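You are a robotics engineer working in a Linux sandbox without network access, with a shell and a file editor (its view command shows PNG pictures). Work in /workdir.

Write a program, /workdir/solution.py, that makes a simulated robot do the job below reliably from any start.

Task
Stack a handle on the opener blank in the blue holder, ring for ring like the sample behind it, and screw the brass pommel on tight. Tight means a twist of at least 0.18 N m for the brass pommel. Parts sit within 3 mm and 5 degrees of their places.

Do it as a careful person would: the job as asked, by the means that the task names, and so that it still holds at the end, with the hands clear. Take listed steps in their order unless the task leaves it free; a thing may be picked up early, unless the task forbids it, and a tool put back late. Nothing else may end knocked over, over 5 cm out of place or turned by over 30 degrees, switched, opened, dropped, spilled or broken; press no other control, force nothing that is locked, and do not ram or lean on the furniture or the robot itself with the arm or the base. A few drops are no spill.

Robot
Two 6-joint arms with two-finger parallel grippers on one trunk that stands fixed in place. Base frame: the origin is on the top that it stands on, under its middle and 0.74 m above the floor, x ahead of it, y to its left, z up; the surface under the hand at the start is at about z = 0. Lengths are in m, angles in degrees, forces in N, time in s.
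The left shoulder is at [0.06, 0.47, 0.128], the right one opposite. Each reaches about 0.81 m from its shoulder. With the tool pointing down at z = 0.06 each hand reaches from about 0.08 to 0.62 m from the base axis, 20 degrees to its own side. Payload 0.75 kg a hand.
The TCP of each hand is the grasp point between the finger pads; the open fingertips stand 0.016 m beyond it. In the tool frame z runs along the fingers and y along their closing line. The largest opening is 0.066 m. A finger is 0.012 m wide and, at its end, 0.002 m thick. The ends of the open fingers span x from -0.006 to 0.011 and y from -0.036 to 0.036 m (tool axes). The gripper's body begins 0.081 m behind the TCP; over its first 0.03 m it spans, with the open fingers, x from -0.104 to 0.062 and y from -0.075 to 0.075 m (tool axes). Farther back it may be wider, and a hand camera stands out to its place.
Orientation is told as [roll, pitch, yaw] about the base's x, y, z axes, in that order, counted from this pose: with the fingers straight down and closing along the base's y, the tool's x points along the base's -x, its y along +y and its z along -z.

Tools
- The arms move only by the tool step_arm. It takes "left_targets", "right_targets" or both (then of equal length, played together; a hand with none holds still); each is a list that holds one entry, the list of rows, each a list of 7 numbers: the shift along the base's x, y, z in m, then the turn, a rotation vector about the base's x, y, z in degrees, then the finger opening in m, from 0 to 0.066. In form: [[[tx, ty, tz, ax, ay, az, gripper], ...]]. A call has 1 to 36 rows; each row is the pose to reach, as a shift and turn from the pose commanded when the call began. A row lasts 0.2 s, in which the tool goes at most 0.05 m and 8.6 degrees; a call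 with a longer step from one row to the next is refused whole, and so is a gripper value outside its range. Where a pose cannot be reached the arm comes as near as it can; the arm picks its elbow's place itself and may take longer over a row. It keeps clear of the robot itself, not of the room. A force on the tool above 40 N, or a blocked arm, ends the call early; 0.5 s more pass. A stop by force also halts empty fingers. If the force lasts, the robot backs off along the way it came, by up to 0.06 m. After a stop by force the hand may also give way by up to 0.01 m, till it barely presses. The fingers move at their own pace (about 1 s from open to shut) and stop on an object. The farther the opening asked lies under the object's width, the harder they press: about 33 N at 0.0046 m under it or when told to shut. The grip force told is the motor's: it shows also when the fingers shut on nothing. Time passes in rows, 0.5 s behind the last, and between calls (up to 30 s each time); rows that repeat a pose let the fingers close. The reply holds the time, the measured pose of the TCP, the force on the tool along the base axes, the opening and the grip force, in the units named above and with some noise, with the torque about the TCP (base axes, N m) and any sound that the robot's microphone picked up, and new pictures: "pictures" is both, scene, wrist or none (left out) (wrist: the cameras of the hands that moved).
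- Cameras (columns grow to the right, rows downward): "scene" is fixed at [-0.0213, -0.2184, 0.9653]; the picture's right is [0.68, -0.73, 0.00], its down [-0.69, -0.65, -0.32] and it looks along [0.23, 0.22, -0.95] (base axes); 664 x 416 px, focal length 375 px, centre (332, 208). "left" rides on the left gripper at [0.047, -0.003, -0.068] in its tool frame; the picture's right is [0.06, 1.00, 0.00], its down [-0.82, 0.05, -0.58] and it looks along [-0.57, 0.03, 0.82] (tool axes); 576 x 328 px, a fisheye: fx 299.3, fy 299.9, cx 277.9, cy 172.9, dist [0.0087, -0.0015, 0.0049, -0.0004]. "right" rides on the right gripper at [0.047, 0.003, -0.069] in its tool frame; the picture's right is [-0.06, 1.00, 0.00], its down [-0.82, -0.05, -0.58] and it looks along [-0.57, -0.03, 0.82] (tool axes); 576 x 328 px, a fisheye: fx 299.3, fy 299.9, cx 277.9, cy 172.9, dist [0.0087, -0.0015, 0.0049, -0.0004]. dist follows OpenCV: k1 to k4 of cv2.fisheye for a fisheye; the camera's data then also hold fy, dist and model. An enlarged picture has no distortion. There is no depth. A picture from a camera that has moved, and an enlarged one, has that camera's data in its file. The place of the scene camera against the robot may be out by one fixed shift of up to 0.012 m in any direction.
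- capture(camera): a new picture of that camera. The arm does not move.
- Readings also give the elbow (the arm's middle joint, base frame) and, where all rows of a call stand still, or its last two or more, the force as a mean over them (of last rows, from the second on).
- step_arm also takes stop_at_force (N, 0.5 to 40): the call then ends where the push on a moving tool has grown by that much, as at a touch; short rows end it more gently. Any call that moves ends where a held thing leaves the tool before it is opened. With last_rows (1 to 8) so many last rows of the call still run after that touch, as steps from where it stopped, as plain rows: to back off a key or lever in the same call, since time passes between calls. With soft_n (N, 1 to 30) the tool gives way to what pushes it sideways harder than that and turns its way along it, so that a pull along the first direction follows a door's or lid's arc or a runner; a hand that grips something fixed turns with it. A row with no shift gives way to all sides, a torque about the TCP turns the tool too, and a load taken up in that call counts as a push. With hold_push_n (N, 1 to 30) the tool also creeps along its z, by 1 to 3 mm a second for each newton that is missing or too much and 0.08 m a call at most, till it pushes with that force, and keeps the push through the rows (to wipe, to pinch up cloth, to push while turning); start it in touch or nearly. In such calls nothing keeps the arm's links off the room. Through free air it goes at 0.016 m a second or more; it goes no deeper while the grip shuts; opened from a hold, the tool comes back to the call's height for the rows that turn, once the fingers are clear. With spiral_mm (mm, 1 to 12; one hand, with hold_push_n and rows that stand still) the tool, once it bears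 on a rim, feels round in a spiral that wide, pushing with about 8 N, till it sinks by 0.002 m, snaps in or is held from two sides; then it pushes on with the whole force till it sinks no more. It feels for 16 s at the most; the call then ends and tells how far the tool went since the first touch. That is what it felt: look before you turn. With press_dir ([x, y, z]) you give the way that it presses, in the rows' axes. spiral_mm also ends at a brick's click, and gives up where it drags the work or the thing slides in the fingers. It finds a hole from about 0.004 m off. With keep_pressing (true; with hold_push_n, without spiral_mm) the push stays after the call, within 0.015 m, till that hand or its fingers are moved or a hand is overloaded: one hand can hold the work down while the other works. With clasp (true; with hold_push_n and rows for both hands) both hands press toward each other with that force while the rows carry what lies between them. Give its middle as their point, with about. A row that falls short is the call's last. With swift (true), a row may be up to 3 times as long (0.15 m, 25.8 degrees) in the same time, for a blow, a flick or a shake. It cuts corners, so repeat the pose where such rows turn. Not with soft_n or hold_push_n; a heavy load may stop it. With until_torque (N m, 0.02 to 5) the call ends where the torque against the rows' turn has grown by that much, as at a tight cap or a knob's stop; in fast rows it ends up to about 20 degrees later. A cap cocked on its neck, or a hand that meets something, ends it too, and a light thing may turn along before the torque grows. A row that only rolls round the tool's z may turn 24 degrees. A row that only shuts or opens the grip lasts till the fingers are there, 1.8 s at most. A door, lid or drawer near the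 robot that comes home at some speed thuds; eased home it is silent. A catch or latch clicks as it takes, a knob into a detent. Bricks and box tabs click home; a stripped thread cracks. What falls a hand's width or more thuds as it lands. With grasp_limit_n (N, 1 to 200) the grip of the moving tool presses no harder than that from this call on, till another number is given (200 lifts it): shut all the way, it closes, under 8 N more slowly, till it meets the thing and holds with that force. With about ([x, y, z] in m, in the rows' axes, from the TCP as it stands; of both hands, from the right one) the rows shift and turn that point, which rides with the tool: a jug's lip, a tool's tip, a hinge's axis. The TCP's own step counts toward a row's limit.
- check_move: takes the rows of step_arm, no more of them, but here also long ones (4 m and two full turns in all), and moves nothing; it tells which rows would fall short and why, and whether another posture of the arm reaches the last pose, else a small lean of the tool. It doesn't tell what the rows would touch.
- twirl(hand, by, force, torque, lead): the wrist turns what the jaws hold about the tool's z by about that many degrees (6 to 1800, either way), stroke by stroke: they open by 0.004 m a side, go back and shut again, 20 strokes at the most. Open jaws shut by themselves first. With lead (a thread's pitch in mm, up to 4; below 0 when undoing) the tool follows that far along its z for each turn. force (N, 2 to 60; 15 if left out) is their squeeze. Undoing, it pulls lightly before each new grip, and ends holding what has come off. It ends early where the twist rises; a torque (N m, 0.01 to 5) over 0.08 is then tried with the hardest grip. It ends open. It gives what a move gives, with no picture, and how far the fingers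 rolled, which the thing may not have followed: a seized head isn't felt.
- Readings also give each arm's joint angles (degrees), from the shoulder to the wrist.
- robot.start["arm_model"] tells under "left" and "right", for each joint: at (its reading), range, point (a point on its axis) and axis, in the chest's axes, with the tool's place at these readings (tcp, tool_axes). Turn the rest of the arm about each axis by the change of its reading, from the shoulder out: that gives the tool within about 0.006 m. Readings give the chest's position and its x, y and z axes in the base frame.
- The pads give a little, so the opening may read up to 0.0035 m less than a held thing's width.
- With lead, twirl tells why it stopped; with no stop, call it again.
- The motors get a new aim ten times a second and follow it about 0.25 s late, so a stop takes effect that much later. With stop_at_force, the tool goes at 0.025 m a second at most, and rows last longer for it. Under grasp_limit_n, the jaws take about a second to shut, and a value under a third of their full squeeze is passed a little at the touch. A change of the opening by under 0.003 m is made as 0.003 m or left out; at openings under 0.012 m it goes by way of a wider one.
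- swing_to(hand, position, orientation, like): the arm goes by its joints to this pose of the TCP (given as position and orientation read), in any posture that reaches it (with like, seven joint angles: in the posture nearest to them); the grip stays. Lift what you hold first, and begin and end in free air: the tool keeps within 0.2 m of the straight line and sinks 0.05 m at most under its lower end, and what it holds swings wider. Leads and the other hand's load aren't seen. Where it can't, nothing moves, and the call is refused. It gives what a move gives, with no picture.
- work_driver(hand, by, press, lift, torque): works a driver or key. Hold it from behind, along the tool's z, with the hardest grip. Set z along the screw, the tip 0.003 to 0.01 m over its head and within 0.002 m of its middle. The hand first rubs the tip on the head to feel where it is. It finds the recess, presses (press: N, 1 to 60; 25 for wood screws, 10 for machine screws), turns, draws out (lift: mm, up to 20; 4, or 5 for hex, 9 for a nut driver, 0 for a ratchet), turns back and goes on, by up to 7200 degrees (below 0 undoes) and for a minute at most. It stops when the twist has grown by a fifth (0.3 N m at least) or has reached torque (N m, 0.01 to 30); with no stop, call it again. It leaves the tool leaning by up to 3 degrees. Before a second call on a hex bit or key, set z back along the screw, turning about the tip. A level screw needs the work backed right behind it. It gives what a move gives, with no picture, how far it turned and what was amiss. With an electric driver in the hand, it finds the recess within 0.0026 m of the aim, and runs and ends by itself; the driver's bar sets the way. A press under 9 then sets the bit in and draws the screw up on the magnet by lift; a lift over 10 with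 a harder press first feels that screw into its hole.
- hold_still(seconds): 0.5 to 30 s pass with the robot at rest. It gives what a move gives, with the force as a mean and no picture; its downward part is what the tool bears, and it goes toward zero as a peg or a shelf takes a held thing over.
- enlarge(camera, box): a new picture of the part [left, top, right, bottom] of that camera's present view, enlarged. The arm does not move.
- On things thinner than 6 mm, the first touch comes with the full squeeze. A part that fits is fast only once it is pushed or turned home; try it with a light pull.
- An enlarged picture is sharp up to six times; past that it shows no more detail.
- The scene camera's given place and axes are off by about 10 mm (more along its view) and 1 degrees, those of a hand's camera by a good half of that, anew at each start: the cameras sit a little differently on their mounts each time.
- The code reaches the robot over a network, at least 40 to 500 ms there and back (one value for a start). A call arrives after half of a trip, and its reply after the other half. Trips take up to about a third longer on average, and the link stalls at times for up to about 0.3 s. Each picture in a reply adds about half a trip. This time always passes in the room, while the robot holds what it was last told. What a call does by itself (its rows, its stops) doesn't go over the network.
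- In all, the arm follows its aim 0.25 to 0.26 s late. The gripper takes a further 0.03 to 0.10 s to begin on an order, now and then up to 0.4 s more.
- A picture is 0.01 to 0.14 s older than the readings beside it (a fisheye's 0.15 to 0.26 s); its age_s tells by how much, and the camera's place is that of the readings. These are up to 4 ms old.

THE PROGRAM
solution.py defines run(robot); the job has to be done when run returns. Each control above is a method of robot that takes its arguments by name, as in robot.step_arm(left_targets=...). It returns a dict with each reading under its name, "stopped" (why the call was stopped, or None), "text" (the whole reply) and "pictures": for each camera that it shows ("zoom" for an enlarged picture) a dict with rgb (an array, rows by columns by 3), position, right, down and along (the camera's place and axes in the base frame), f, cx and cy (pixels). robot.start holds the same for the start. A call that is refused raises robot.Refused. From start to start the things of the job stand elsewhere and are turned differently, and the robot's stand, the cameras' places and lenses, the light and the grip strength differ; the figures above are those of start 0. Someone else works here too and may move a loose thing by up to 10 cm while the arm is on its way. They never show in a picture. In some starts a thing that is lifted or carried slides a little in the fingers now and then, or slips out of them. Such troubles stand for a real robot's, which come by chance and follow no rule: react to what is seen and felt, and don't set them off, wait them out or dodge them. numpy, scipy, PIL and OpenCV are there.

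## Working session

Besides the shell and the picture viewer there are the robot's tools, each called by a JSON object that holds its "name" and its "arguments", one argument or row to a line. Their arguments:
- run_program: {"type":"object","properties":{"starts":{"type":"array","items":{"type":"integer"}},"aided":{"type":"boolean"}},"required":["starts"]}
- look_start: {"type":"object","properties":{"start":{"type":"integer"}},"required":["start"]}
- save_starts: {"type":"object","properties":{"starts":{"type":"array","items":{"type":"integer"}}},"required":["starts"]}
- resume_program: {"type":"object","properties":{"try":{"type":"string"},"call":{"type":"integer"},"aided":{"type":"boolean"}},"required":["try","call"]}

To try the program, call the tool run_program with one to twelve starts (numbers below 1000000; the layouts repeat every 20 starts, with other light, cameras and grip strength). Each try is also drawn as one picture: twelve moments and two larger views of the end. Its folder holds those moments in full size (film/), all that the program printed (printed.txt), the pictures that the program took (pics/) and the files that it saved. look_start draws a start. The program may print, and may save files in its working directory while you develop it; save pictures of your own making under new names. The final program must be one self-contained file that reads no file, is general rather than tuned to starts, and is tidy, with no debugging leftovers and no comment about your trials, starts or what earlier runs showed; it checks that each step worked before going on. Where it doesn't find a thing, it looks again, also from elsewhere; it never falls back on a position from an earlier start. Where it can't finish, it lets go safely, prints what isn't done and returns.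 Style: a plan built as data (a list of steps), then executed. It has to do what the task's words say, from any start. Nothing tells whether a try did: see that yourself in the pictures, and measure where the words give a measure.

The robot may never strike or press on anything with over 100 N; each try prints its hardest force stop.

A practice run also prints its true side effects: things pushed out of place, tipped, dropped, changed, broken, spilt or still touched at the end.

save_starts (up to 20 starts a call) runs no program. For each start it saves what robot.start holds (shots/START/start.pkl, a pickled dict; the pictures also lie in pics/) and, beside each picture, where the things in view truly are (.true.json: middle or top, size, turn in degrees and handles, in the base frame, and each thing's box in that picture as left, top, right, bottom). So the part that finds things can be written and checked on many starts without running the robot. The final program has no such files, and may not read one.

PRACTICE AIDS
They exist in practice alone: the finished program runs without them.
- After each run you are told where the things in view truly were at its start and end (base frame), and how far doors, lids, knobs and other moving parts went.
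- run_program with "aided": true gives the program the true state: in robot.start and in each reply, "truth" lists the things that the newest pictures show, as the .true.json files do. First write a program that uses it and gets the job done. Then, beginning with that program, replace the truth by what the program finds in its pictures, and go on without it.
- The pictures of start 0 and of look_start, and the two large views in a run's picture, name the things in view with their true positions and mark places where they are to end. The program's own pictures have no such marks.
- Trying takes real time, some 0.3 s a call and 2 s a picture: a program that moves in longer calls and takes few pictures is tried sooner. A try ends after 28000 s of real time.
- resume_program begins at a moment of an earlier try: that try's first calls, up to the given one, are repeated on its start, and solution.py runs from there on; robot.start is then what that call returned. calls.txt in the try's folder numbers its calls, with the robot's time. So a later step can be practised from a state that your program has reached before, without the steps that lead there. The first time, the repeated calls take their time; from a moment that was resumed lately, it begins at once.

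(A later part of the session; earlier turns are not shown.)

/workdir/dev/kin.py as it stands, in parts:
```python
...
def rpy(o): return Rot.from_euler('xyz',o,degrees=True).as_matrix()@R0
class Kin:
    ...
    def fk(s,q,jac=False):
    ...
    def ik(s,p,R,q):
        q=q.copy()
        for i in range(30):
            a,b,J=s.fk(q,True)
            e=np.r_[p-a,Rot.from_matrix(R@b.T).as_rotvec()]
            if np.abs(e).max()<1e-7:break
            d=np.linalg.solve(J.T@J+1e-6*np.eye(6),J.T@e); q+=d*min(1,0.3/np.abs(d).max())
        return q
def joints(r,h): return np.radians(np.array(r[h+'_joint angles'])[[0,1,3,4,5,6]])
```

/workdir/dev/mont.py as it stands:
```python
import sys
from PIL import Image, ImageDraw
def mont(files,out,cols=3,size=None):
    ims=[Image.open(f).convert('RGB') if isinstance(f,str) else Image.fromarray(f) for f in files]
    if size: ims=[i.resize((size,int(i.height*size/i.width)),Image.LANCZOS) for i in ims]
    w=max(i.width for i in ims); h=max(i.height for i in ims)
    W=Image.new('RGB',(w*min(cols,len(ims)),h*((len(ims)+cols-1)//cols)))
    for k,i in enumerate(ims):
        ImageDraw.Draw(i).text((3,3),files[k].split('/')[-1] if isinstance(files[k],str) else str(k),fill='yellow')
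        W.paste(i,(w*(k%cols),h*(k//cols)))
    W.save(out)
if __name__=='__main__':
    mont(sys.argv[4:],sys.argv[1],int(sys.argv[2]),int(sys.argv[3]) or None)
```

```bash
cd /workdir; python3 -c "
import sys; sys.path.insert(0,'dev')
from kin import *
import pickle
np.set_printoptions(precision=2,suppress=True,linewidth=200)
st=pickle.load(open('shots/0/start.pkl','rb'))
K=Kin(st,'right')
p=np.array(st['right_position']);R=rpy(st['right_orientation'])
for n,k,r in pickle.load(open('runs/004_start0/log.pkl','rb')):
    if n=='step_arm' and 'right_targets' in k:
        row=k['right_targets'][0][-1]; p=p+row[:3]; R=Rot.from_rotvec(row[3:6],degrees=True).as_matrix()@R
    elif n!='hold_still': continue
    q=K.ik(np.array(r['right_position']),rpy(r['right_orientation']),joints(r,'right'))
    qc=K.ik(p,R,q); J=K.fk(q,True)[2]
    print(np.degrees(qc),np.degrees(q-qc),J.T@np.r_[r['right_contact_force'],r['right_wrist_torque']])
"; cd runs/004_start0/pics; ls;  python3 ../../../dev/mont.py /workdir/tmp/a.png 3 0 *zoom.png
```

```text
[ 66.3   -0.56  80.74   0.13 100.64  66.17] [-0.16  0.84 -1.01 -0.07  0.57 -0.18] [-0.23 -0.54 -2.68 -0.09 -1.46 -0.02]
[67.67  3.15 89.01  0.2  57.89 -0.43] [-0.42 -0.69 -0.81  1.35  1.32 -1.14] [ 0.46 -1.45 -1.5   0.17 -0.38  0.03]
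[67.25  3.37 88.73  0.45 57.95 -0.93] [-0.46 -0.79 -0.39  1.55  1.02 -1.19] [ 0.13 -0.93 -0.51  0.01  0.12 -0.01]
[66.83  3.59 88.45  0.69 58.01 -1.42] [-0.5  -0.87 -0.09  1.57  0.91 -1.23] [ 0.2  -0.33  0.8  -0.02  0.72 -0.04]
[66.42  3.82 88.16  0.94 58.08 -1.91] [-0.49 -0.81  0.15  1.56  0.82 -1.22] [ 1.04  0.14  1.87  0.28  1.26 -0.02]
[66.    4.05 87.87  1.18 58.15 -2.4 ] [-0.51 -0.74  0.24  1.68  0.78 -1.3 ] [0.31 1.   2.86 0.02 1.61 0.02]
[65.59  4.29 87.57  1.42 58.22 -2.88] [-0.51 -0.79  0.29  1.68  0.7  -1.3 ] [ 0.01  0.58  2.32 -0.09  1.31 -0.  ]
[66.    4.05 87.87  1.18 58.15 -2.4 ] [-0.82 -0.53 -0.12  1.92  0.85 -1.6 ] [-0.16  0.02  0.88 -0.05  0.56 -0.02]
[66.42  3.82 88.16  0.94 58.08 -1.91] [-0.83 -0.28 -0.44  1.93  0.9  -1.62] [-0.07 -0.34 -0.14 -0.01 -0.02  0.  ]
[66.83  3.59 88.45  0.69 58.01 -1.42] [-0.91 -0.05 -0.36  1.97  0.89 -1.72] [-0.34 -0.16 -1.3  -0.04 -0.7   0.02]
[67.25  3.37 88.73  0.45 57.95 -0.93] [-0.91  0.23 -0.67  1.85  1.1  -1.66] [-0.41 -0.7  -1.77 -0.04 -0.87  0.04]
[67.67  3.15 89.01  0.2  57.89 -0.43] [-0.83  0.4  -0.59  1.81  1.03 -1.57] [-0.26 -0.62 -2.24 -0.02 -1.22 -0.  ]
[68.1   2.93 89.28 -0.05 57.84  0.07] [-0.82  0.63 -0.54  1.93  1.03 -1.62] [-0.42 -0.53 -2.35 -0.08 -1.34  0.  ]
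[68.52  2.72 89.55 -0.3  57.78  0.57] [-0.7   0.78 -0.3   1.76  0.93 -1.44] [-0.32 -0.66 -2.76 -0.04 -1.57 -0.01]
[68.95  2.51 89.8  -0.56 57.74  1.08] [-0.78  1.02 -0.52  1.81  0.99 -1.54] [-0.32 -0.09 -2.52 -0.04 -1.65  0.01]
[69.39  2.31 90.06 -0.81 57.69  1.59] [-0.8   1.15 -0.48  1.84  0.91 -1.57] [-0.51 -0.1  -2.65 -0.15 -1.69 -0.  ]
[69.82  2.11 90.3  -1.07 57.65  2.1 ] [-0.81  1.14 -0.5   1.86  0.93 -1.59] [ 0.07 -0.1  -2.43  0.1  -1.55  0.02]
[69.39  2.31 90.06 -0.81 57.69  1.59] [-0.3   0.9  -0.18  1.5   0.86 -1.04] [ 0.52  0.07 -1.75  0.13 -1.16 -0.04]
[68.95  2.51 89.8  -0.56 57.74  1.08] [-0.49  0.66  0.12  1.6   0.72 -1.26] [ 0.53  0.91 -0.06  0.1  -0.34 -0.04]
[68.52  2.72 89.55 -0.3  57.78  0.57] [-0.36  0.45  0.35  1.51  0.7  -1.1 ] [ 0.5   1.19  0.58  0.15 -0.02 -0.03]
[68.1   2.93 89.28 -0.05 57.84  0.07] [-0.38  0.19  0.65  1.62  0.57 -1.18] [ 0.21  1.09  1.36 -0.    0.55 -0.03]
[67.67  3.15 89.01  0.2  57.89 -0.43] [-0.29 -0.    0.41  1.57  0.62 -1.07] [ 0.87  1.26  2.    0.24  0.82 -0.03]
[67.85  3.68 88.34  0.1  58.03 -0.23] [-0.49 -0.53  0.44  1.69  0.51 -1.31] [ 0.12  1.06  2.45 -0.01  1.19 -0.01]
[68.02  4.21 87.66 -0.   58.17 -0.03] [-0.64 -0.9   0.45  1.78  0.58 -1.48] [-0.21  0.38  2.49 -0.09  1.5   0.02]
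[68.18  4.75 86.98 -0.1  58.32  0.17] [-0.76 -0.97  0.53  1.79  0.57 -1.5 ] [-0.36  0.59  2.6  -0.13  1.5   0.  ]
[68.35  5.29 86.28 -0.2  58.47  0.36] [-0.67 -1.04  0.63  1.74  0.42 -1.4 ] [-0.03  0.74  2.89  0.02  1.64  0.04]
[68.51  5.83 85.58 -0.29 58.63  0.55] [-0.75 -0.88  0.35  1.77  0.64 -1.47] [-0.1   0.55  2.81 -0.04  1.72 -0.  ]
[68.35  5.29 86.28 -0.2  58.47  0.36] [-0.57 -0.3  -0.4   1.67  0.81 -1.27] [ 0.06 -0.69 -0.38  0.06 -0.03  0.02]
[68.18  4.75 86.98 -0.1  58.32  0.17] [-0.4   0.24 -0.64  1.57  1.   -1.07] [ 0.39 -1.06 -2.17  0.14 -1.05  0.  ]
[68.02  4.21 87.66 -0.   58.17 -0.03] [-0.4   0.79 -0.53  1.62  1.06 -1.18] [-0.38 -0.44 -2.72 -0.14 -1.64 -0.02]
[67.85  3.68 88.34  0.1  58.03 -0.23] [-0.41  1.26 -0.64  1.62  1.1  -1.19] [ 0.15 -0.15 -2.7   0.06 -1.76  0.01]
[67.67  3.15 89.01  0.2  57.89 -0.43] [-0.37  1.22 -0.73  1.59  1.14 -1.15] [-0.49  0.12 -2.43 -0.21 -1.64 -0.02]
[67.5   2.62 89.67  0.3  57.76 -0.64] [-0.45  1.12 -0.5   1.64  1.02 -1.25] [ 0.34  0.1  -1.97  0.12 -1.31 -0.02]
[67.32  2.09 90.33  0.41 57.63 -0.85] [-0.42  1.21 -0.57  1.62  1.   -1.22] [-0.   -0.19 -2.45 -0.04 -1.51 -0.03]
[67.14  1.56 90.98  0.52 57.51 -1.07] [-0.47  1.2  -0.66  1.64  1.01 -1.28] [ 0.09 -0.69 -2.81  0.03 -1.6  -0.02]
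[66.96  1.04 91.62  0.62 57.4  -1.29] [-0.42  1.23 -0.8   1.49  1.21 -1.15] [ 0.44 -0.39 -2.73  0.12 -1.63 -0.04]
[66.77  0.51 92.25  0.74 57.29 -1.51] [-0.39  1.19 -0.68  1.58  1.14 -1.18] [-0.13 -0.02 -2.38 -0.04 -1.52  0.  ]
[66.96  1.04 91.62  0.62 57.4  -1.29] [-0.62  0.51  0.2   1.72  0.85 -1.46] [-0.18  0.59  0.2  -0.14  0.01 -0.03]
[67.14  1.56 90.98  0.52 57.51 -1.07] [-0.78  0.    0.49  1.83  0.76 -1.65] [ 0.01  1.49  2.07 -0.04  0.89 -0.01]
[67.32  2.09 90.33  0.41 57.63 -0.85] [-0.75 -0.51  0.39  1.77  0.66 -1.49] [-0.34  1.26  2.76 -0.16  1.37 -0.02]
[67.5   2.62 89.67  0.3  57.76 -0.64] [-0.75 -0.87  0.54  1.79  0.48 -1.51] [-0.31  0.51  2.59 -0.08  1.52  0.04]
[67.67  3.15 89.01  0.2  57.89 -0.43] [-0.83 -0.85  0.44  1.84  0.55 -1.6 ] [-0.54  0.68  2.72 -0.2   1.54  0.01]
[67.67  3.13 88.46  0.2  58.46 -0.43] [-0.83 -0.74  0.46  1.83  0.42 -1.58] [ 0.03  1.42  3.23 -0.01  1.62 -0.01]
[67.67  3.11 87.9   0.2  59.03 -0.43] [-0.79 -0.68  0.28  1.79  0.53 -1.51] [-0.19  0.49  2.48 -0.05  1.47  0.02]
[67.67  3.11 87.34  0.2  59.6  -0.43] [-0.83 -0.62  0.17  1.86  0.49 -1.65] [-0.36  0.95  2.85 -0.15  1.56 -0.  ]
[67.67  3.11 86.77  0.19 60.17 -0.42] [-0.81 -0.62  0.21  1.78  0.54 -1.49] [-0.64  0.74  2.78 -0.24  1.6  -0.  ]
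[67.67  3.11 86.19  0.19 60.75 -0.42] [-0.72 -0.57  0.37  1.71  0.53 -1.36] [-0.15  0.71  2.48 -0.05  1.37  0.01]
[67.67  3.11 86.77  0.19 60.17 -0.42] [-0.7  -0.57 -0.2   1.71  1.01 -1.34] [-0.21 -0.92 -0.35 -0.07  0.26 -0.01]
[67.67  3.11 87.34  0.2  59.6  -0.43] [-0.72 -0.55 -0.6   1.73  1.09 -1.38] [-0.19 -0.97 -1.3  -0.02 -0.44  0.01]
[67.67  3.11 87.9   0.2  59.03 -0.43] [-0.73 -0.56 -0.59  1.74  1.19 -1.41] [-0.14 -1.31 -1.93  0.02 -0.74  0.  ]
[67.67  3.13 88.46  0.2  58.46 -0.43] [-0.7  -0.53 -0.67  1.74  1.23 -1.4 ] [-0.51 -1.12 -1.57 -0.15 -0.55 -0.03]
[67.67  3.15 89.01  0.2  57.89 -0.43] [-0.68 -0.62 -0.49  1.68  1.04 -1.28] [-0.04 -0.99 -1.45  0.03 -0.51  0.03]
[67.67  3.17 89.55  0.2  57.32 -0.44] [-0.64 -0.57 -0.67  1.67  1.16 -1.25] [-0.04 -1.17 -1.66  0.02 -0.59  0.02]
[67.67  3.2  90.09  0.2  56.76 -0.44] [-0.64 -0.61 -0.66  1.67  1.19 -1.26] [-0.21 -1.26 -1.6  -0.02 -0.5   0.01]
[67.67  3.24 90.62  0.2  56.19 -0.44] [-0.65 -0.66 -0.43  1.7   1.02 -1.31] [ 0.09 -1.41 -1.53  0.04 -0.37  0.  ]
[67.67  3.28 91.14  0.2  55.63 -0.44] [-0.66 -0.67 -0.52  1.71  1.02 -1.34] [-0.12 -1.39 -1.63 -0.05 -0.46 -0.01]
[67.67  3.32 91.66  0.21 55.06 -0.45] [-0.65 -0.75 -0.44  1.72  1.02 -1.35] [-0.29 -1.27 -1.54 -0.07 -0.46  0.02]
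[67.67  3.28 91.14  0.2  55.63 -0.44] [-0.67 -0.64  0.06  1.72  0.71 -1.37] [-0.44  0.81  1.76 -0.15  0.78  0.03]
[67.67  3.24 90.62  0.2  56.19 -0.44] [-0.63 -0.62  0.4   1.69  0.55 -1.3 ] [ 0.31  1.07  2.76  0.03  1.4  -0.  ]
[67.67  3.2  90.09  0.2  56.76 -0.44] [-0.66 -0.54  0.44  1.69  0.63 -1.32] [0.32 0.98 2.35 0.12 1.15 0.04]
[67.67  3.17 89.55  0.2  57.32 -0.44] [-0.6  -0.51  0.38  1.65  0.56 -1.22] [ 0.24  0.91  2.55  0.01  1.32 -0.03]
[67.67  3.15 89.01  0.2  57.89 -0.43] [-0.65 -0.52  0.43  1.72  0.62 -1.38] [ 0.03  0.89  2.15 -0.01  1.04  0.  ]
[67.67  3.15 89.01  0.2  57.89 -0.43] [-0.64 -0.5   0.31  1.72  0.62 -1.37] [ 0.08  1.27  2.51  0.01  1.17 -0.01]
[67.67  3.15 89.01  0.2  57.89 -0.43] [-0.64 -0.44  0.14  1.71  0.73 -1.36] [-0.15  0.6   1.53 -0.03  0.78  0.01]
[67.67  3.15 89.01  0.2  57.89 -0.43] [-0.63 -0.48  0.17  1.71  0.65 -1.35] [0.47 0.82 1.27 0.18 0.54 0.  ]
[ 67.73  25.53  51.62   0.05 102.86  67.7 ] [ 0.32 -1.11  1.12 -0.28 -0.66 -0.35] [ 0.09  1.1   3.04 -0.01  2.19 -0.01]
[ 67.75  25.56  51.58  -0.01 102.91 -22.3 ] [-0.33  0.41 -1.6   1.22  2.    0.17] [ 0.11  1.15  3.03 -0.02  2.23  0.06]
000_left.json
000_left.png
000_right.json
000_right.png
000_scene.json
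000_scene.png
078_left.json
078_left.png
078_scene.json
078_scene.png
079_zoom.json
079_zoom.png
081_zoom.json
081_zoom.png
084_zoom.json
084_zoom.png
```

View /workdir/tmp/a.png

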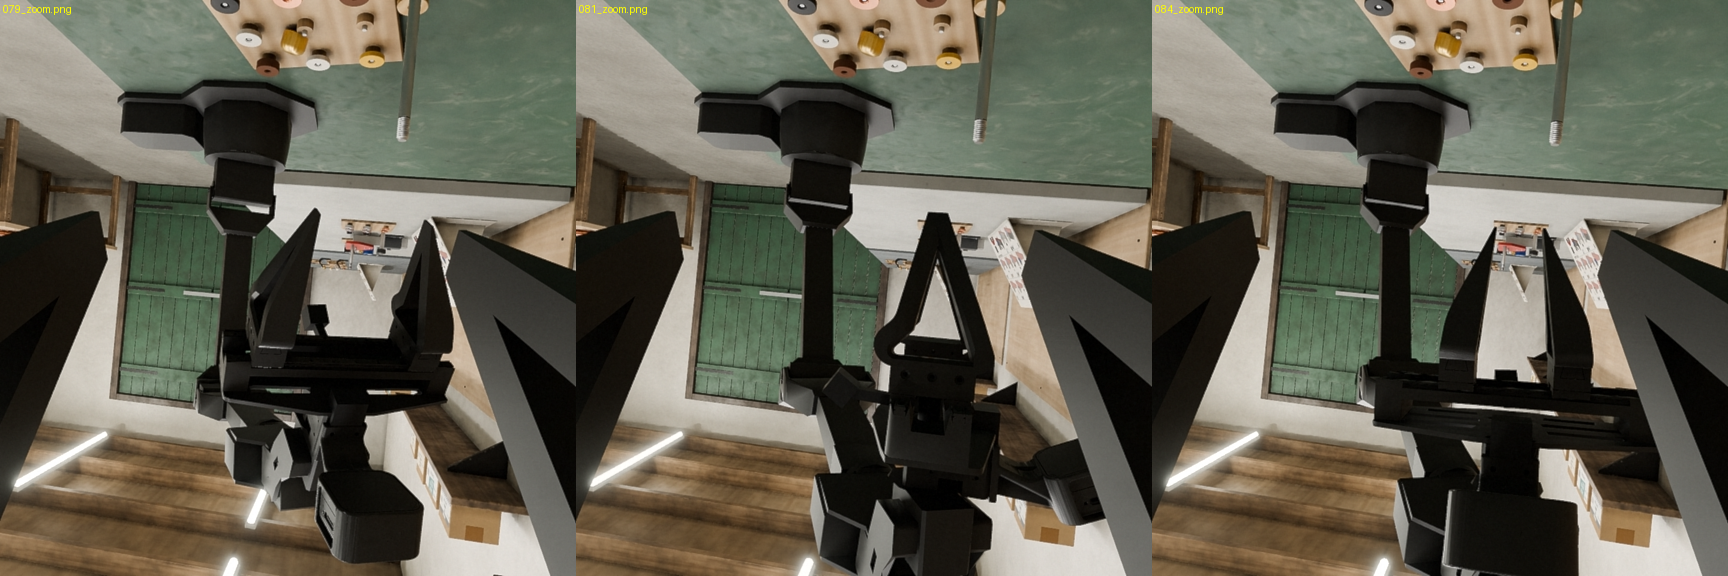

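```bash
cd /workdir; cat > dev/core1.py <<'EOF'
import numpy as np, pickle, time, os
from scipy.spatial.transform import Rotation as Rot
DOWN=np.diag([-1.,1.,-1.])
def rpy(o): return Rot.from_euler('xyz',o,degrees=True).as_matrix()@DOWN
def turn(v): return Rot.from_rotvec(v).as_matrix()
def turn_of(R): return Rot.from_matrix(R).as_rotvec()
def att(yaw,tilt): return rpy([0,-tilt,yaw])
K6=[0,1,3,4,5,6]
class Link:
    def __init__(s,robot): s.r=robot; s.last=robot.start; s.log=[('start',{},robot.start)]
    def call(s,name,**k):
        r=getattr(s.r,name)(**k); s.log.append((name,k,r))
        if 'left_position' in r: s.last=r
        return r
    def save(s): pickle.dump(s.log,open('log.pkl','wb'))
class Arm:
    def __init__(s,link,h,start=None):
        s.link=link; s.h=h; start=start or link.r.start
        m=start['arm_model'][h]; c=np.array(start['chest position'])
        s.at=np.radians(np.array(m['at'])[K6]); s.rng=np.radians(np.array(m['range'])[K6])
        s.pt=np.array(m['point'])[K6]+c; s.ax=np.array(m['axis'])[K6]; s.ax/=np.linalg.norm(s.ax,axis=1)[:,None]
        s.p0=np.array(m['tcp'])+c; s.R0=Rot.from_matrix(np.array(m['tool_axes']).T).as_matrix()
        s.play=np.radians([.25,1.0,.55,.25,.3,.25]); s.grip=0.066
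        s.q=s.read(start); s.aim=s.q.copy()
    def fk(s,q,jac=False):
        R=np.eye(3); t=np.zeros(3); A=[];P=[]
        for a,p,r in zip(s.ax,s.pt,turn(s.ax*(q-s.at)[:,None])):
            A.append(R@a);P.append(R@p+t)
            t=t+R@(p-r@p); R=R@r
        p=R@s.p0+t
        if jac:
            A=np.array(A);P=np.array(P)
            return p,R@s.R0,np.vstack([np.cross(A,p-P).T,A.T])
        return p,R@s.R0
    def ik(s,p,R,q):
        q=q.copy()
        for i in range(40):
            a,b,J=s.fk(q,True)
            e=np.r_[p-a,turn_of(R@b.T)]
            if np.abs(e).max()<1e-6:break
            d=np.linalg.solve(J.T@J+1e-6*np.eye(6),J.T@e); q+=d*min(1,0.3/np.abs(d).max())
        return q
    def read(s,r):
        q=np.radians(np.array(r[s.h+'_joint angles'])[K6])
        a,b,J=s.fk(q,True); w=np.array([10,10,10,1,1,1.])
        e=np.r_[r[s.h+'_position']-a,turn_of(rpy(r[s.h+'_orientation'])@b.T)]*w; J=J*w[:,None]
        return q+np.linalg.solve(J.T@J+np.eye(6),J.T@e)
    def pose(s): return s.fk(s.q)
    def move(s,p,R,g=None,v=0.025,w=6,hold=0,quiet=False,**k):
        if g is not None: s.grip=g
        p0,R0=s.pose(); rv=turn_of(R@R0.T); p=np.array(p,float)
        n=max(1,int(np.ceil(max(np.linalg.norm(p-p0)/v,np.degrees(np.linalg.norm(rv))/w))))
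        pa,Ra=s.fk(s.aim); q=s.q; lead=s.aim-s.q; rows=[]
        for i in range(1,n+1):
            qn=s.ik(p0+(p-p0)*i/n,turn(rv*i/n)@R0,q)
            lead=np.clip(lead+(qn-q)*2*s.play/np.radians(.1),-s.play,s.play); q=qn
            pc,Rc=s.fk(q+lead)
            rows.append([*(pc-pa),*np.degrees(turn_of(Rc@Ra.T)),s.grip])
        rows+=[rows[-1]]*hold
        r=s.link.call('step_arm',**{s.h+'_targets':[[list(map(float,x)) for x in rows]]},**k)
        qm=s.read(r); moved=np.abs(qm-s.q)>np.radians(.12); sg=np.sign(lead)
        lead2=np.where(moved&(np.abs(lead)>=s.play*.99),lead,np.clip(q+lead-qm,-s.play,s.play))
        s.q=qm; s.aim=qm+lead2
        if not quiet: print('move',s.h,np.round(p,4),'err mm',np.round((s.pose()[0]-p)*1000,1),'jerr',np.round(np.degrees(qm-q),2),'sg',sg.astype(int),'F',r[s.h+'_contact_force'],'gap',r[s.h+'_finger_gap'],r[s.h+'_gripper_force'],'t',r['t'],r['stopped'],r.get('sound'))
        return r
    def az(s,p): return np.degrees(np.arctan2(p[1]-s.pt[1][1],p[0]-s.pt[1][0]))
def truth(r,name): return [np.array(t['centre']) for t in r['truth'] if t['name']==name]
EOF
cat dev/core1.py > solution.py; cat >> solution.py <<'EOF'
def run(robot):
    L=Link(robot); A={h:Arm(L,h) for h in('left','right')}
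    t0=time.time()
    T=robot.start['truth']; T=T['things'] if isinstance(T,dict) else T
    get=lambda n:[np.array(t['centre']) for t in T if t['name']==n]
    blank=get('opener blank')[0]
    A['right'].move([0.27,-0.35,0.28],att(0,0))
    for h,sg in(('left',1),('right',-1)):
        a=A[h]
        c=get('brass ferrule')[0] if h=='left' else np.mean(get('white spacer')+[x for x in get('copper ring')+get('black spacer') if x[1]<blank[1]],axis=0)
        az=a.az(c)
        a.move(c*[1,1,0]+[0,0,0.24],att(az,10))
        for dy,tilt,z,back in [(0,0,.2,.02),(0,0,.1,0),(30,0,.1,0),(-30,0,.1,0),(0,15,.1,.03),(0,30,.1,.09),(20,30,.1,.09),(-20,30,.1,.09),(0,-10,.14,0),(0,10,.22,.1)]:
            d=np.array([np.cos(np.radians(az+dy)),np.sin(np.radians(az+dy)),0])
            p=c*[1,1,0]+[0,0,z]-d*(back+.02)
            a.move(p,att(az+dy,tilt),hold=1,pictures='wrist')
        az=a.az(blank); d=np.array([np.cos(np.radians(az)),np.sin(np.radians(az)),0]); n=np.array([-d[1],d[0],0])
        for tilt,z,back,side in [(0,.25,.06,0),(0,.25,.06,.02),(0,.25,.06,0),(0,.25,.06,-.02),(0,.25,.06,0),(15,.24,.1,0),(25,.24,.14,0)]:
            a.move(blank*[1,1,0]+[0,0,z]-d*back+n*side,att(az,tilt),hold=1,pictures='wrist')
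        a.move([0.27,0.35*sg,0.28],att(0,0))
    print(time.time()-t0)
    L.save()
EOF
```

```text
(no output)
```

{"name": "run_program", "arguments": {
  "starts": [0,3],
  "aided": true
}}

```text
start 0: the program ran to its end; ended at 76 s after 39 calls; force stops 0; side effects: none; picture: runs/005_start0/film.png
truly, at the start (base frame, m): brass ferrule middle [0.398, 0.182, 0.023], turned -57.0 degrees; black spacer middle [0.1, -0.171, 0.02], turned -80.0 degrees; red spacer middle [0.381, 0.102, 0.02], turned -57.0 degrees; white spacer middle [0.177, -0.275, 0.02], turned -80.0 degrees; leather washer middle [0.416, 0.262, 0.022], turned -57.0 degrees; leather washer middle [0.12, -0.285, 0.022], turned -80.0 degrees; copper ring middle [0.318, 0.199, 0.02], turned -57.0 degrees; maple sleeve middle [0.263, -0.173, 0.01], turned 101.0 degrees; copper ring middle [0.157, -0.161, 0.02], turned -80.0 degrees; leather washer middle [0.478, 0.164, 0.022], turned -57.0 degrees; leather washer middle [0.214, -0.151, 0.022], turned -80.0 degrees; white spacer middle [0.11, -0.228, 0.02], turned -80.0 degrees; blue spacer middle [0.367, 0.231, 0.02], turned -57.0 degrees; black spacer middle [0.447, 0.213, 0.02], turned -57.0 degrees; brass pommel middle [0.155, -0.233, 0.022], turned 95.0 degrees; opener blank middle [0.25, 0.0, 0.1], turned -90.0 degrees
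truly, at the end (base frame, m): brass ferrule middle [0.398, 0.182, 0.023], turned -57.0 degrees; black spacer middle [0.1, -0.171, 0.02], turned -80.0 degrees; red spacer middle [0.381, 0.102, 0.02], turned -57.0 degrees; white spacer middle [0.177, -0.275, 0.02], turned -80.0 degrees; leather washer middle [0.416, 0.262, 0.022], turned -57.0 degrees; leather washer middle [0.12, -0.285, 0.022], turned -80.0 degrees; copper ring middle [0.318, 0.199, 0.02], turned -57.0 degrees; maple sleeve middle [0.263, -0.173, 0.01], turned 101.0 degrees; copper ring middle [0.157, -0.161, 0.02], turned -80.0 degrees; leather washer middle [0.478, 0.164, 0.022], turned -57.0 degrees; leather washer middle [0.214, -0.151, 0.022], turned -80.0 degrees; white spacer middle [0.11, -0.228, 0.02], turned -80.0 degrees; blue spacer middle [0.367, 0.231, 0.02], turned -57.0 degrees; black spacer middle [0.447, 0.213, 0.02], turned -57.0 degrees; brass pommel middle [0.155, -0.233, 0.022], turned 95.0 degrees; yellow spacer middle [0.234, -0.265, 0.02], turned -80.0 degrees
ght [ 0.122  -0.2568  0.1   ] err mm [-0.3 -0.4  2.8] jerr [-0.4  -0.4  -0.33  0.65  0.75 -0.73] sg [-1 -1  1  1 -1 -1] F [1.0, 5.5, 1.4] gap 0.0659 0.1 t 52.3 None None
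move right [ 0.1052 -0.3144  0.1   ] err mm [-0.4 -0.7  0.1] jerr [-0.01 -0.39  0.1   0.08  0.2  -0.28] sg [ 1 -1  1 -1  1  1] F [0.2, 6.8, 1.7] gap 0.0659 0.0 t 53.8 None None
move right [ 0.1432 -0.3185  0.1   ] err mm [0.2 1.6 0.7] jerr [ 0.02  0.74 -0.38  0.4   0.21  0.03] sg [-1  1 -1  1  1 -1] F [-6.1, -1.3, -2.6] gap 0.0659 0.1 t 55.5 None None
move right [ 0.071  -0.2975  0.1   ] err mm [ 1.6  0.7 -0.2] jerr [-0.17  1.03 -0.37 -0.36  0.42 -0.29] sg [ 1  1 -1 -1  1  1] F [4.2, -3.2, -1.8] gap 0.0659 0.1 t 57.7 None None
move right [ 0.1304 -0.228   0.14  ] err mm [-1.8  2.1 -0.3] jerr [-0.17  0.75 -0.62  0.89  0.55  0.35] sg [-1  1 -1  1  1 -1] F [-2.4, -6.0, -2.0] gap 0.0659 0.1 t 60.2 None None
move right [ 0.1025 -0.324   0.22  ] err mm [-3.2 -1.7  2.6] jerr [ 2.06 -1.   -0.02 -0.81  0.29  1.55] sg [ 1 -1  1 -1  1 -1] F [2.2, 3.8, 2.8] gap 0.0659 0.1 t 62.3 None None
move right [ 0.2275 -0.0556  0.25  ] err mm [ 3.4  3.9 -6.7] jerr [-0.31  1.79 -1.43  0.24  0.69  0.03] sg [-1  1 -1  1  1  1] F [-3.7, -9.1, -6.5] gap 0.0659 0.0 t 65.8 None None
move right [ 0.209  -0.0481  0.25  ] err mm [-0.4  1.6 -2.9] jerr [ 0.15  0.57 -0.3  -0.09  0.16  0.  ] sg [ 1 -1  1 -1 -1  1] F [4.5, 11.2, 5.5] gap 0.0659 0.1 t 66.8 None None
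move right [ 0.2275 -0.0556  0.25  ] err mm [ 0.4 -1.  -0.5] jerr [-0.31 -0.37  0.66  0.5  -0.48 -0.25] sg [-1 -1  1  1 -1 -1] F [4.9, 11.1, 4.6] gap 0.0659 0.0 t 67.9 None None
move right [ 0.246  -0.0631  0.25  ] err mm [-0.1 -0.9  2.9] jerr [-0.13 -0.32 -0.08  0.2   0.1  -0.2 ] sg [-1  1 -1 -1  1 -1] F [-4.8, -8.9, -5.8] gap 0.0659 0.0 t 69.0 None None
move right [ 0.2275 -0.0556  0.25  ] err mm [-2.2  1.6 -2.9] jerr [ 0.38  0.33  0.07 -0.09 -0.04  0.75] sg [ 1  1  1 -1 -1  1] F [1.9, 2.1, 4.2] gap 0.0659 0.1 t 70.1 None None
move right [ 0.2125 -0.0927  0.24  ] err mm [ 0.5 -0.9  2.1] jerr [-0.26 -0.42  0.18  0.31 -0.23 -0.44] sg [-1 -1  1  1 -1 -1] F [3.4, 7.6, 2.7] gap 0.0659 0.1 t 71.5 None None
move right [ 0.1975 -0.1298  0.24  ] err mm [-1.8 -0.3  3.3] jerr [ 0.21 -0.27 -0.34  0.08  0.48  0.05] sg [ 1 -1  1 -1 -1  1] F [3.1, 6.2, 3.5] gap 0.0659 0.1 t 72.8 None None
move right [ 0.27 -0.35  0.28] err mm [-0.   0.6  2.6] jerr [ 0.57  0.03 -0.53 -0.55  0.34  0.59] sg [-1  1 -1 -1  1  1] F [-4.7, -1.7, -4.3] gap 0.0659 0.0 t 76.2 None None
136.50736808776855

start 3: the program ran to its end; ended at 77 s after 39 calls; force stops 0; side effects: none; picture: runs/005_start3/film.png
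truly, at the start (base frame, m): brass ferrule middle [0.221, 0.128, 0.023], turned -68.0 degrees; black spacer middle [0.248, -0.211, 0.02], turned -112.0 degrees; red spacer middle [0.188, 0.052, 0.02], turned -68.0 degrees; white spacer middle [0.258, -0.34, 0.02], turned -112.0 degrees; leather washer middle [0.253, 0.203, 0.022], turned -68.0 degrees; leather washer middle [0.205, -0.319, 0.022], turned -112.0 degrees; copper ring middle [0.145, 0.16, 0.02], turned -68.0 degrees; maple sleeve middle [0.297, -0.022, 0.01], turned 79.0 degrees; copper ring middle [0.302, -0.233, 0.02], turned -112.0 degrees; leather washer middle [0.296, 0.095, 0.022], turned -68.0 degrees; leather washer middle [0.356, -0.254, 0.022], turned -112.0 degrees; white spacer middle [0.226, -0.265, 0.02], turned -112.0 degrees; blue spacer middle [0.199, 0.182, 0.02], turned -68.0 degrees; black spacer middle [0.275, 0.149, 0.02], turned -68.0 degrees; brass pommel middle [0.254, -0.387, 0.009], turned 82.0 degrees; opener blank middle [0.3, -0.1, 0.1], turned -90.0 degrees
truly, at the end (base frame, m): brass ferrule middle [0.221, 0.128, 0.023], turned -68.0 degrees; black spacer middle [0.248, -0.211, 0.02], turned -112.0 degrees; red spacer middle [0.188, 0.052, 0.02], turned -68.0 degrees; white spacer middle [0.258, -0.34, 0.02], turned -112.0 degrees; leather washer middle [0.253, 0.203, 0.022], turned -68.0 degrees; leather washer middle [0.205, -0.319, 0.022], turned -112.0 degrees; copper ring middle [0.145, 0.16, 0.02], turned -68.0 degrees; maple sleeve middle [0.297, -0.022, 0.01], turned 79.0 degrees; copper ring middle [0.302, -0.233, 0.02], turned -112.0 degrees; leather washer middle [0.296, 0.095, 0.022], turned -68.0 degrees; leather washer middle [0.356, -0.254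, 0.022], turned -112.0 degrees; white spacer middle [0.226, -0.265, 0.02], turned -112.0 degrees; blue spacer middle [0.199, 0.182, 0.02], turned -68.0 degrees; black spacer middle [0.275, 0.149, 0.02], turned -68.0 degrees; brass pommel middle [0.254, -0.387, 0.009], turned 82.0 degrees; yellow spacer middle [0.312, -0.362, 0.02], turned -112.0 degrees
None
move right [ 0.2239 -0.2984  0.1   ] err mm [1.2 1.  1.7] jerr [-0.6  -0.   -0.31  0.88  0.06 -0.76] sg [-1 -1  1  1 -1 -1] F [3.4, 4.0, 1.7] gap 0.0659 0.0 t 53.8 None None
move right [ 0.1825 -0.3418  0.1   ] err mm [-0.2  0.7  0.9] jerr [ 0.94 -0.12 -0.07 -0.92  0.    1.25] sg [ 1 -1  1 -1  1  1] F [4.8, 4.2, 1.3] gap 0.0659 0.0 t 55.3 None None
move right [ 0.2143 -0.363   0.1   ] err mm [-1.3  1.1 -1.9] jerr [0.26 0.64 0.04 0.17 0.1  0.52] sg [-1  1 -1  1  1 -1] F [-5.4, 0.6, -2.7] gap 0.0659 0.0 t 57.1 None None
move right [ 0.1599 -0.311   0.1   ] err mm [ 2.8 -1.9 -0. ] jerr [-0.53  0.83 -0.42 -0.25  0.8  -1.35] sg [ 1  1 -1 -1  1  1] F [1.1, -5.5, -3.5] gap 0.0659 0.1 t 59.4 None None
move right [ 0.2447 -0.2767  0.14  ] err mm [-1.3  0.9 -2.4] jerr [-0.29  0.44  0.08  0.84 -0.03  0.25] sg [-1  1 -1  1  1 -1] F [-4.2, -4.3, -3.4] gap 0.0659 0.0 t 61.9 None None
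move right [ 0.1756 -0.349   0.22  ] err mm [-0.1 -1.1  2.9] jerr [ 0.13 -0.83 -0.08 -0.3  -0.08 -0.35] sg [ 1 -1  1 -1  1 -1] F [3.3, 3.1, 3.5] gap 0.0659 0.0 t 64.0 None None
move right [ 0.2673 -0.1503  0.25  ] err mm [ 1.1  3.1 -7.4] jerr [ 0.09  1.51 -0.52  0.05  0.44  0.53] sg [ 1  1 -1  1  1 -1] F [-4.5, -7.1, -4.9] gap 0.0659 0.1 t 66.7 None None
move right [ 0.2506 -0.1394  0.25  ] err mm [0.8 1.3 0.4] jerr [-0.06  0.22 -0.36  0.09  0.   -0.14] sg [ 1 -1  1 -1 -1  1] F [3.7, 7.8, 4.2] gap 0.0659 0.0 t 67.8 None None
move right [ 0.2673 -0.1503  0.25  ] err mm [ 1.3 -1.2  1.2] jerr [-0.26 -0.18  0.   -0.01 -0.02 -0.24] sg [-1 -1  1 -1 -1 -1] F [5.7, 9.0, 4.1] gap 0.0659 0.0 t 68.9 None None
move right [ 0.2841 -0.1612  0.25  ] err mm [ 1.1 -0.3 -0.2] jerr [-0.17  0.04 -0.02  0.01 -0.07 -0.14] sg [-1  1 -1 -1 -1 -1] F [-5.4, -7.0, -5.4] gap 0.0659 0.1 t 70.0 None None
move right [ 0.2673 -0.1503  0.25  ] err mm [-3.1  0.3  0.1] jerr [ 0.52 -0.08  0.08 -0.19  0.28  0.54] sg [ 1 -1  1 -1  1  1] F [5.5, 8.3, 3.7] gap 0.0659 0.0 t 71.1 None None
move right [ 0.2456 -0.1839  0.24  ] err mm [-0.6 -1.9  3.3] jerr [-0.34 -0.55 -0.05  0.42  0.29 -0.24] sg [-1 -1  1  1 -1 -1] F [3.2, 5.9, 4.1] gap 0.0659 0.1 t 72.6 None None
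move right [ 0.2238 -0.2174  0.24  ] err mm [-0.2 -0.1  1.5] jerr [ 0.19 -0.19 -0.08 -0.29  0.03  0.04] sg [ 1 -1  1 -1 -1  1] F [4.5, 5.1, 3.7] gap 0.0659 0.0 t 73.8 None None
move right [ 0.27 -0.35  0.28] err mm [ 1.6  2.  -1.4] jerr [ 0.4   0.82 -0.41 -0.21  0.25  0.29] sg [-1  1 -1  1  1  1] F [-6.1, -2.9, -5.4] gap 0.0659 0.0 t 76.7 None None
140.36247491836548
```

```bash
cd /workdir; cat > dev/lg.py <<'EOF'
import pickle, numpy as np, sys
sys.path.insert(0,'/workdir/dev')
from mont import mont
np.set_printoptions(precision=3,suppress=True,linewidth=200)
def load(run): return pickle.load(open(f'/workdir/runs/{run}/log.pkl','rb'))
def pics(log): return [(i,c,p) for i,(n,k,r) in enumerate(log) for c,p in (r.get('pictures') or {}).items()]
EOF
python3 -c "
from dev.lg import *
P=pics(load('005_start0'))[3:]
mont([P[i][2]['rgb'] for i in [0,1,4,5,9,10,15,16,17,22,27,33]],'tmp/a.png',3)
"
```

```text
(no output)
```

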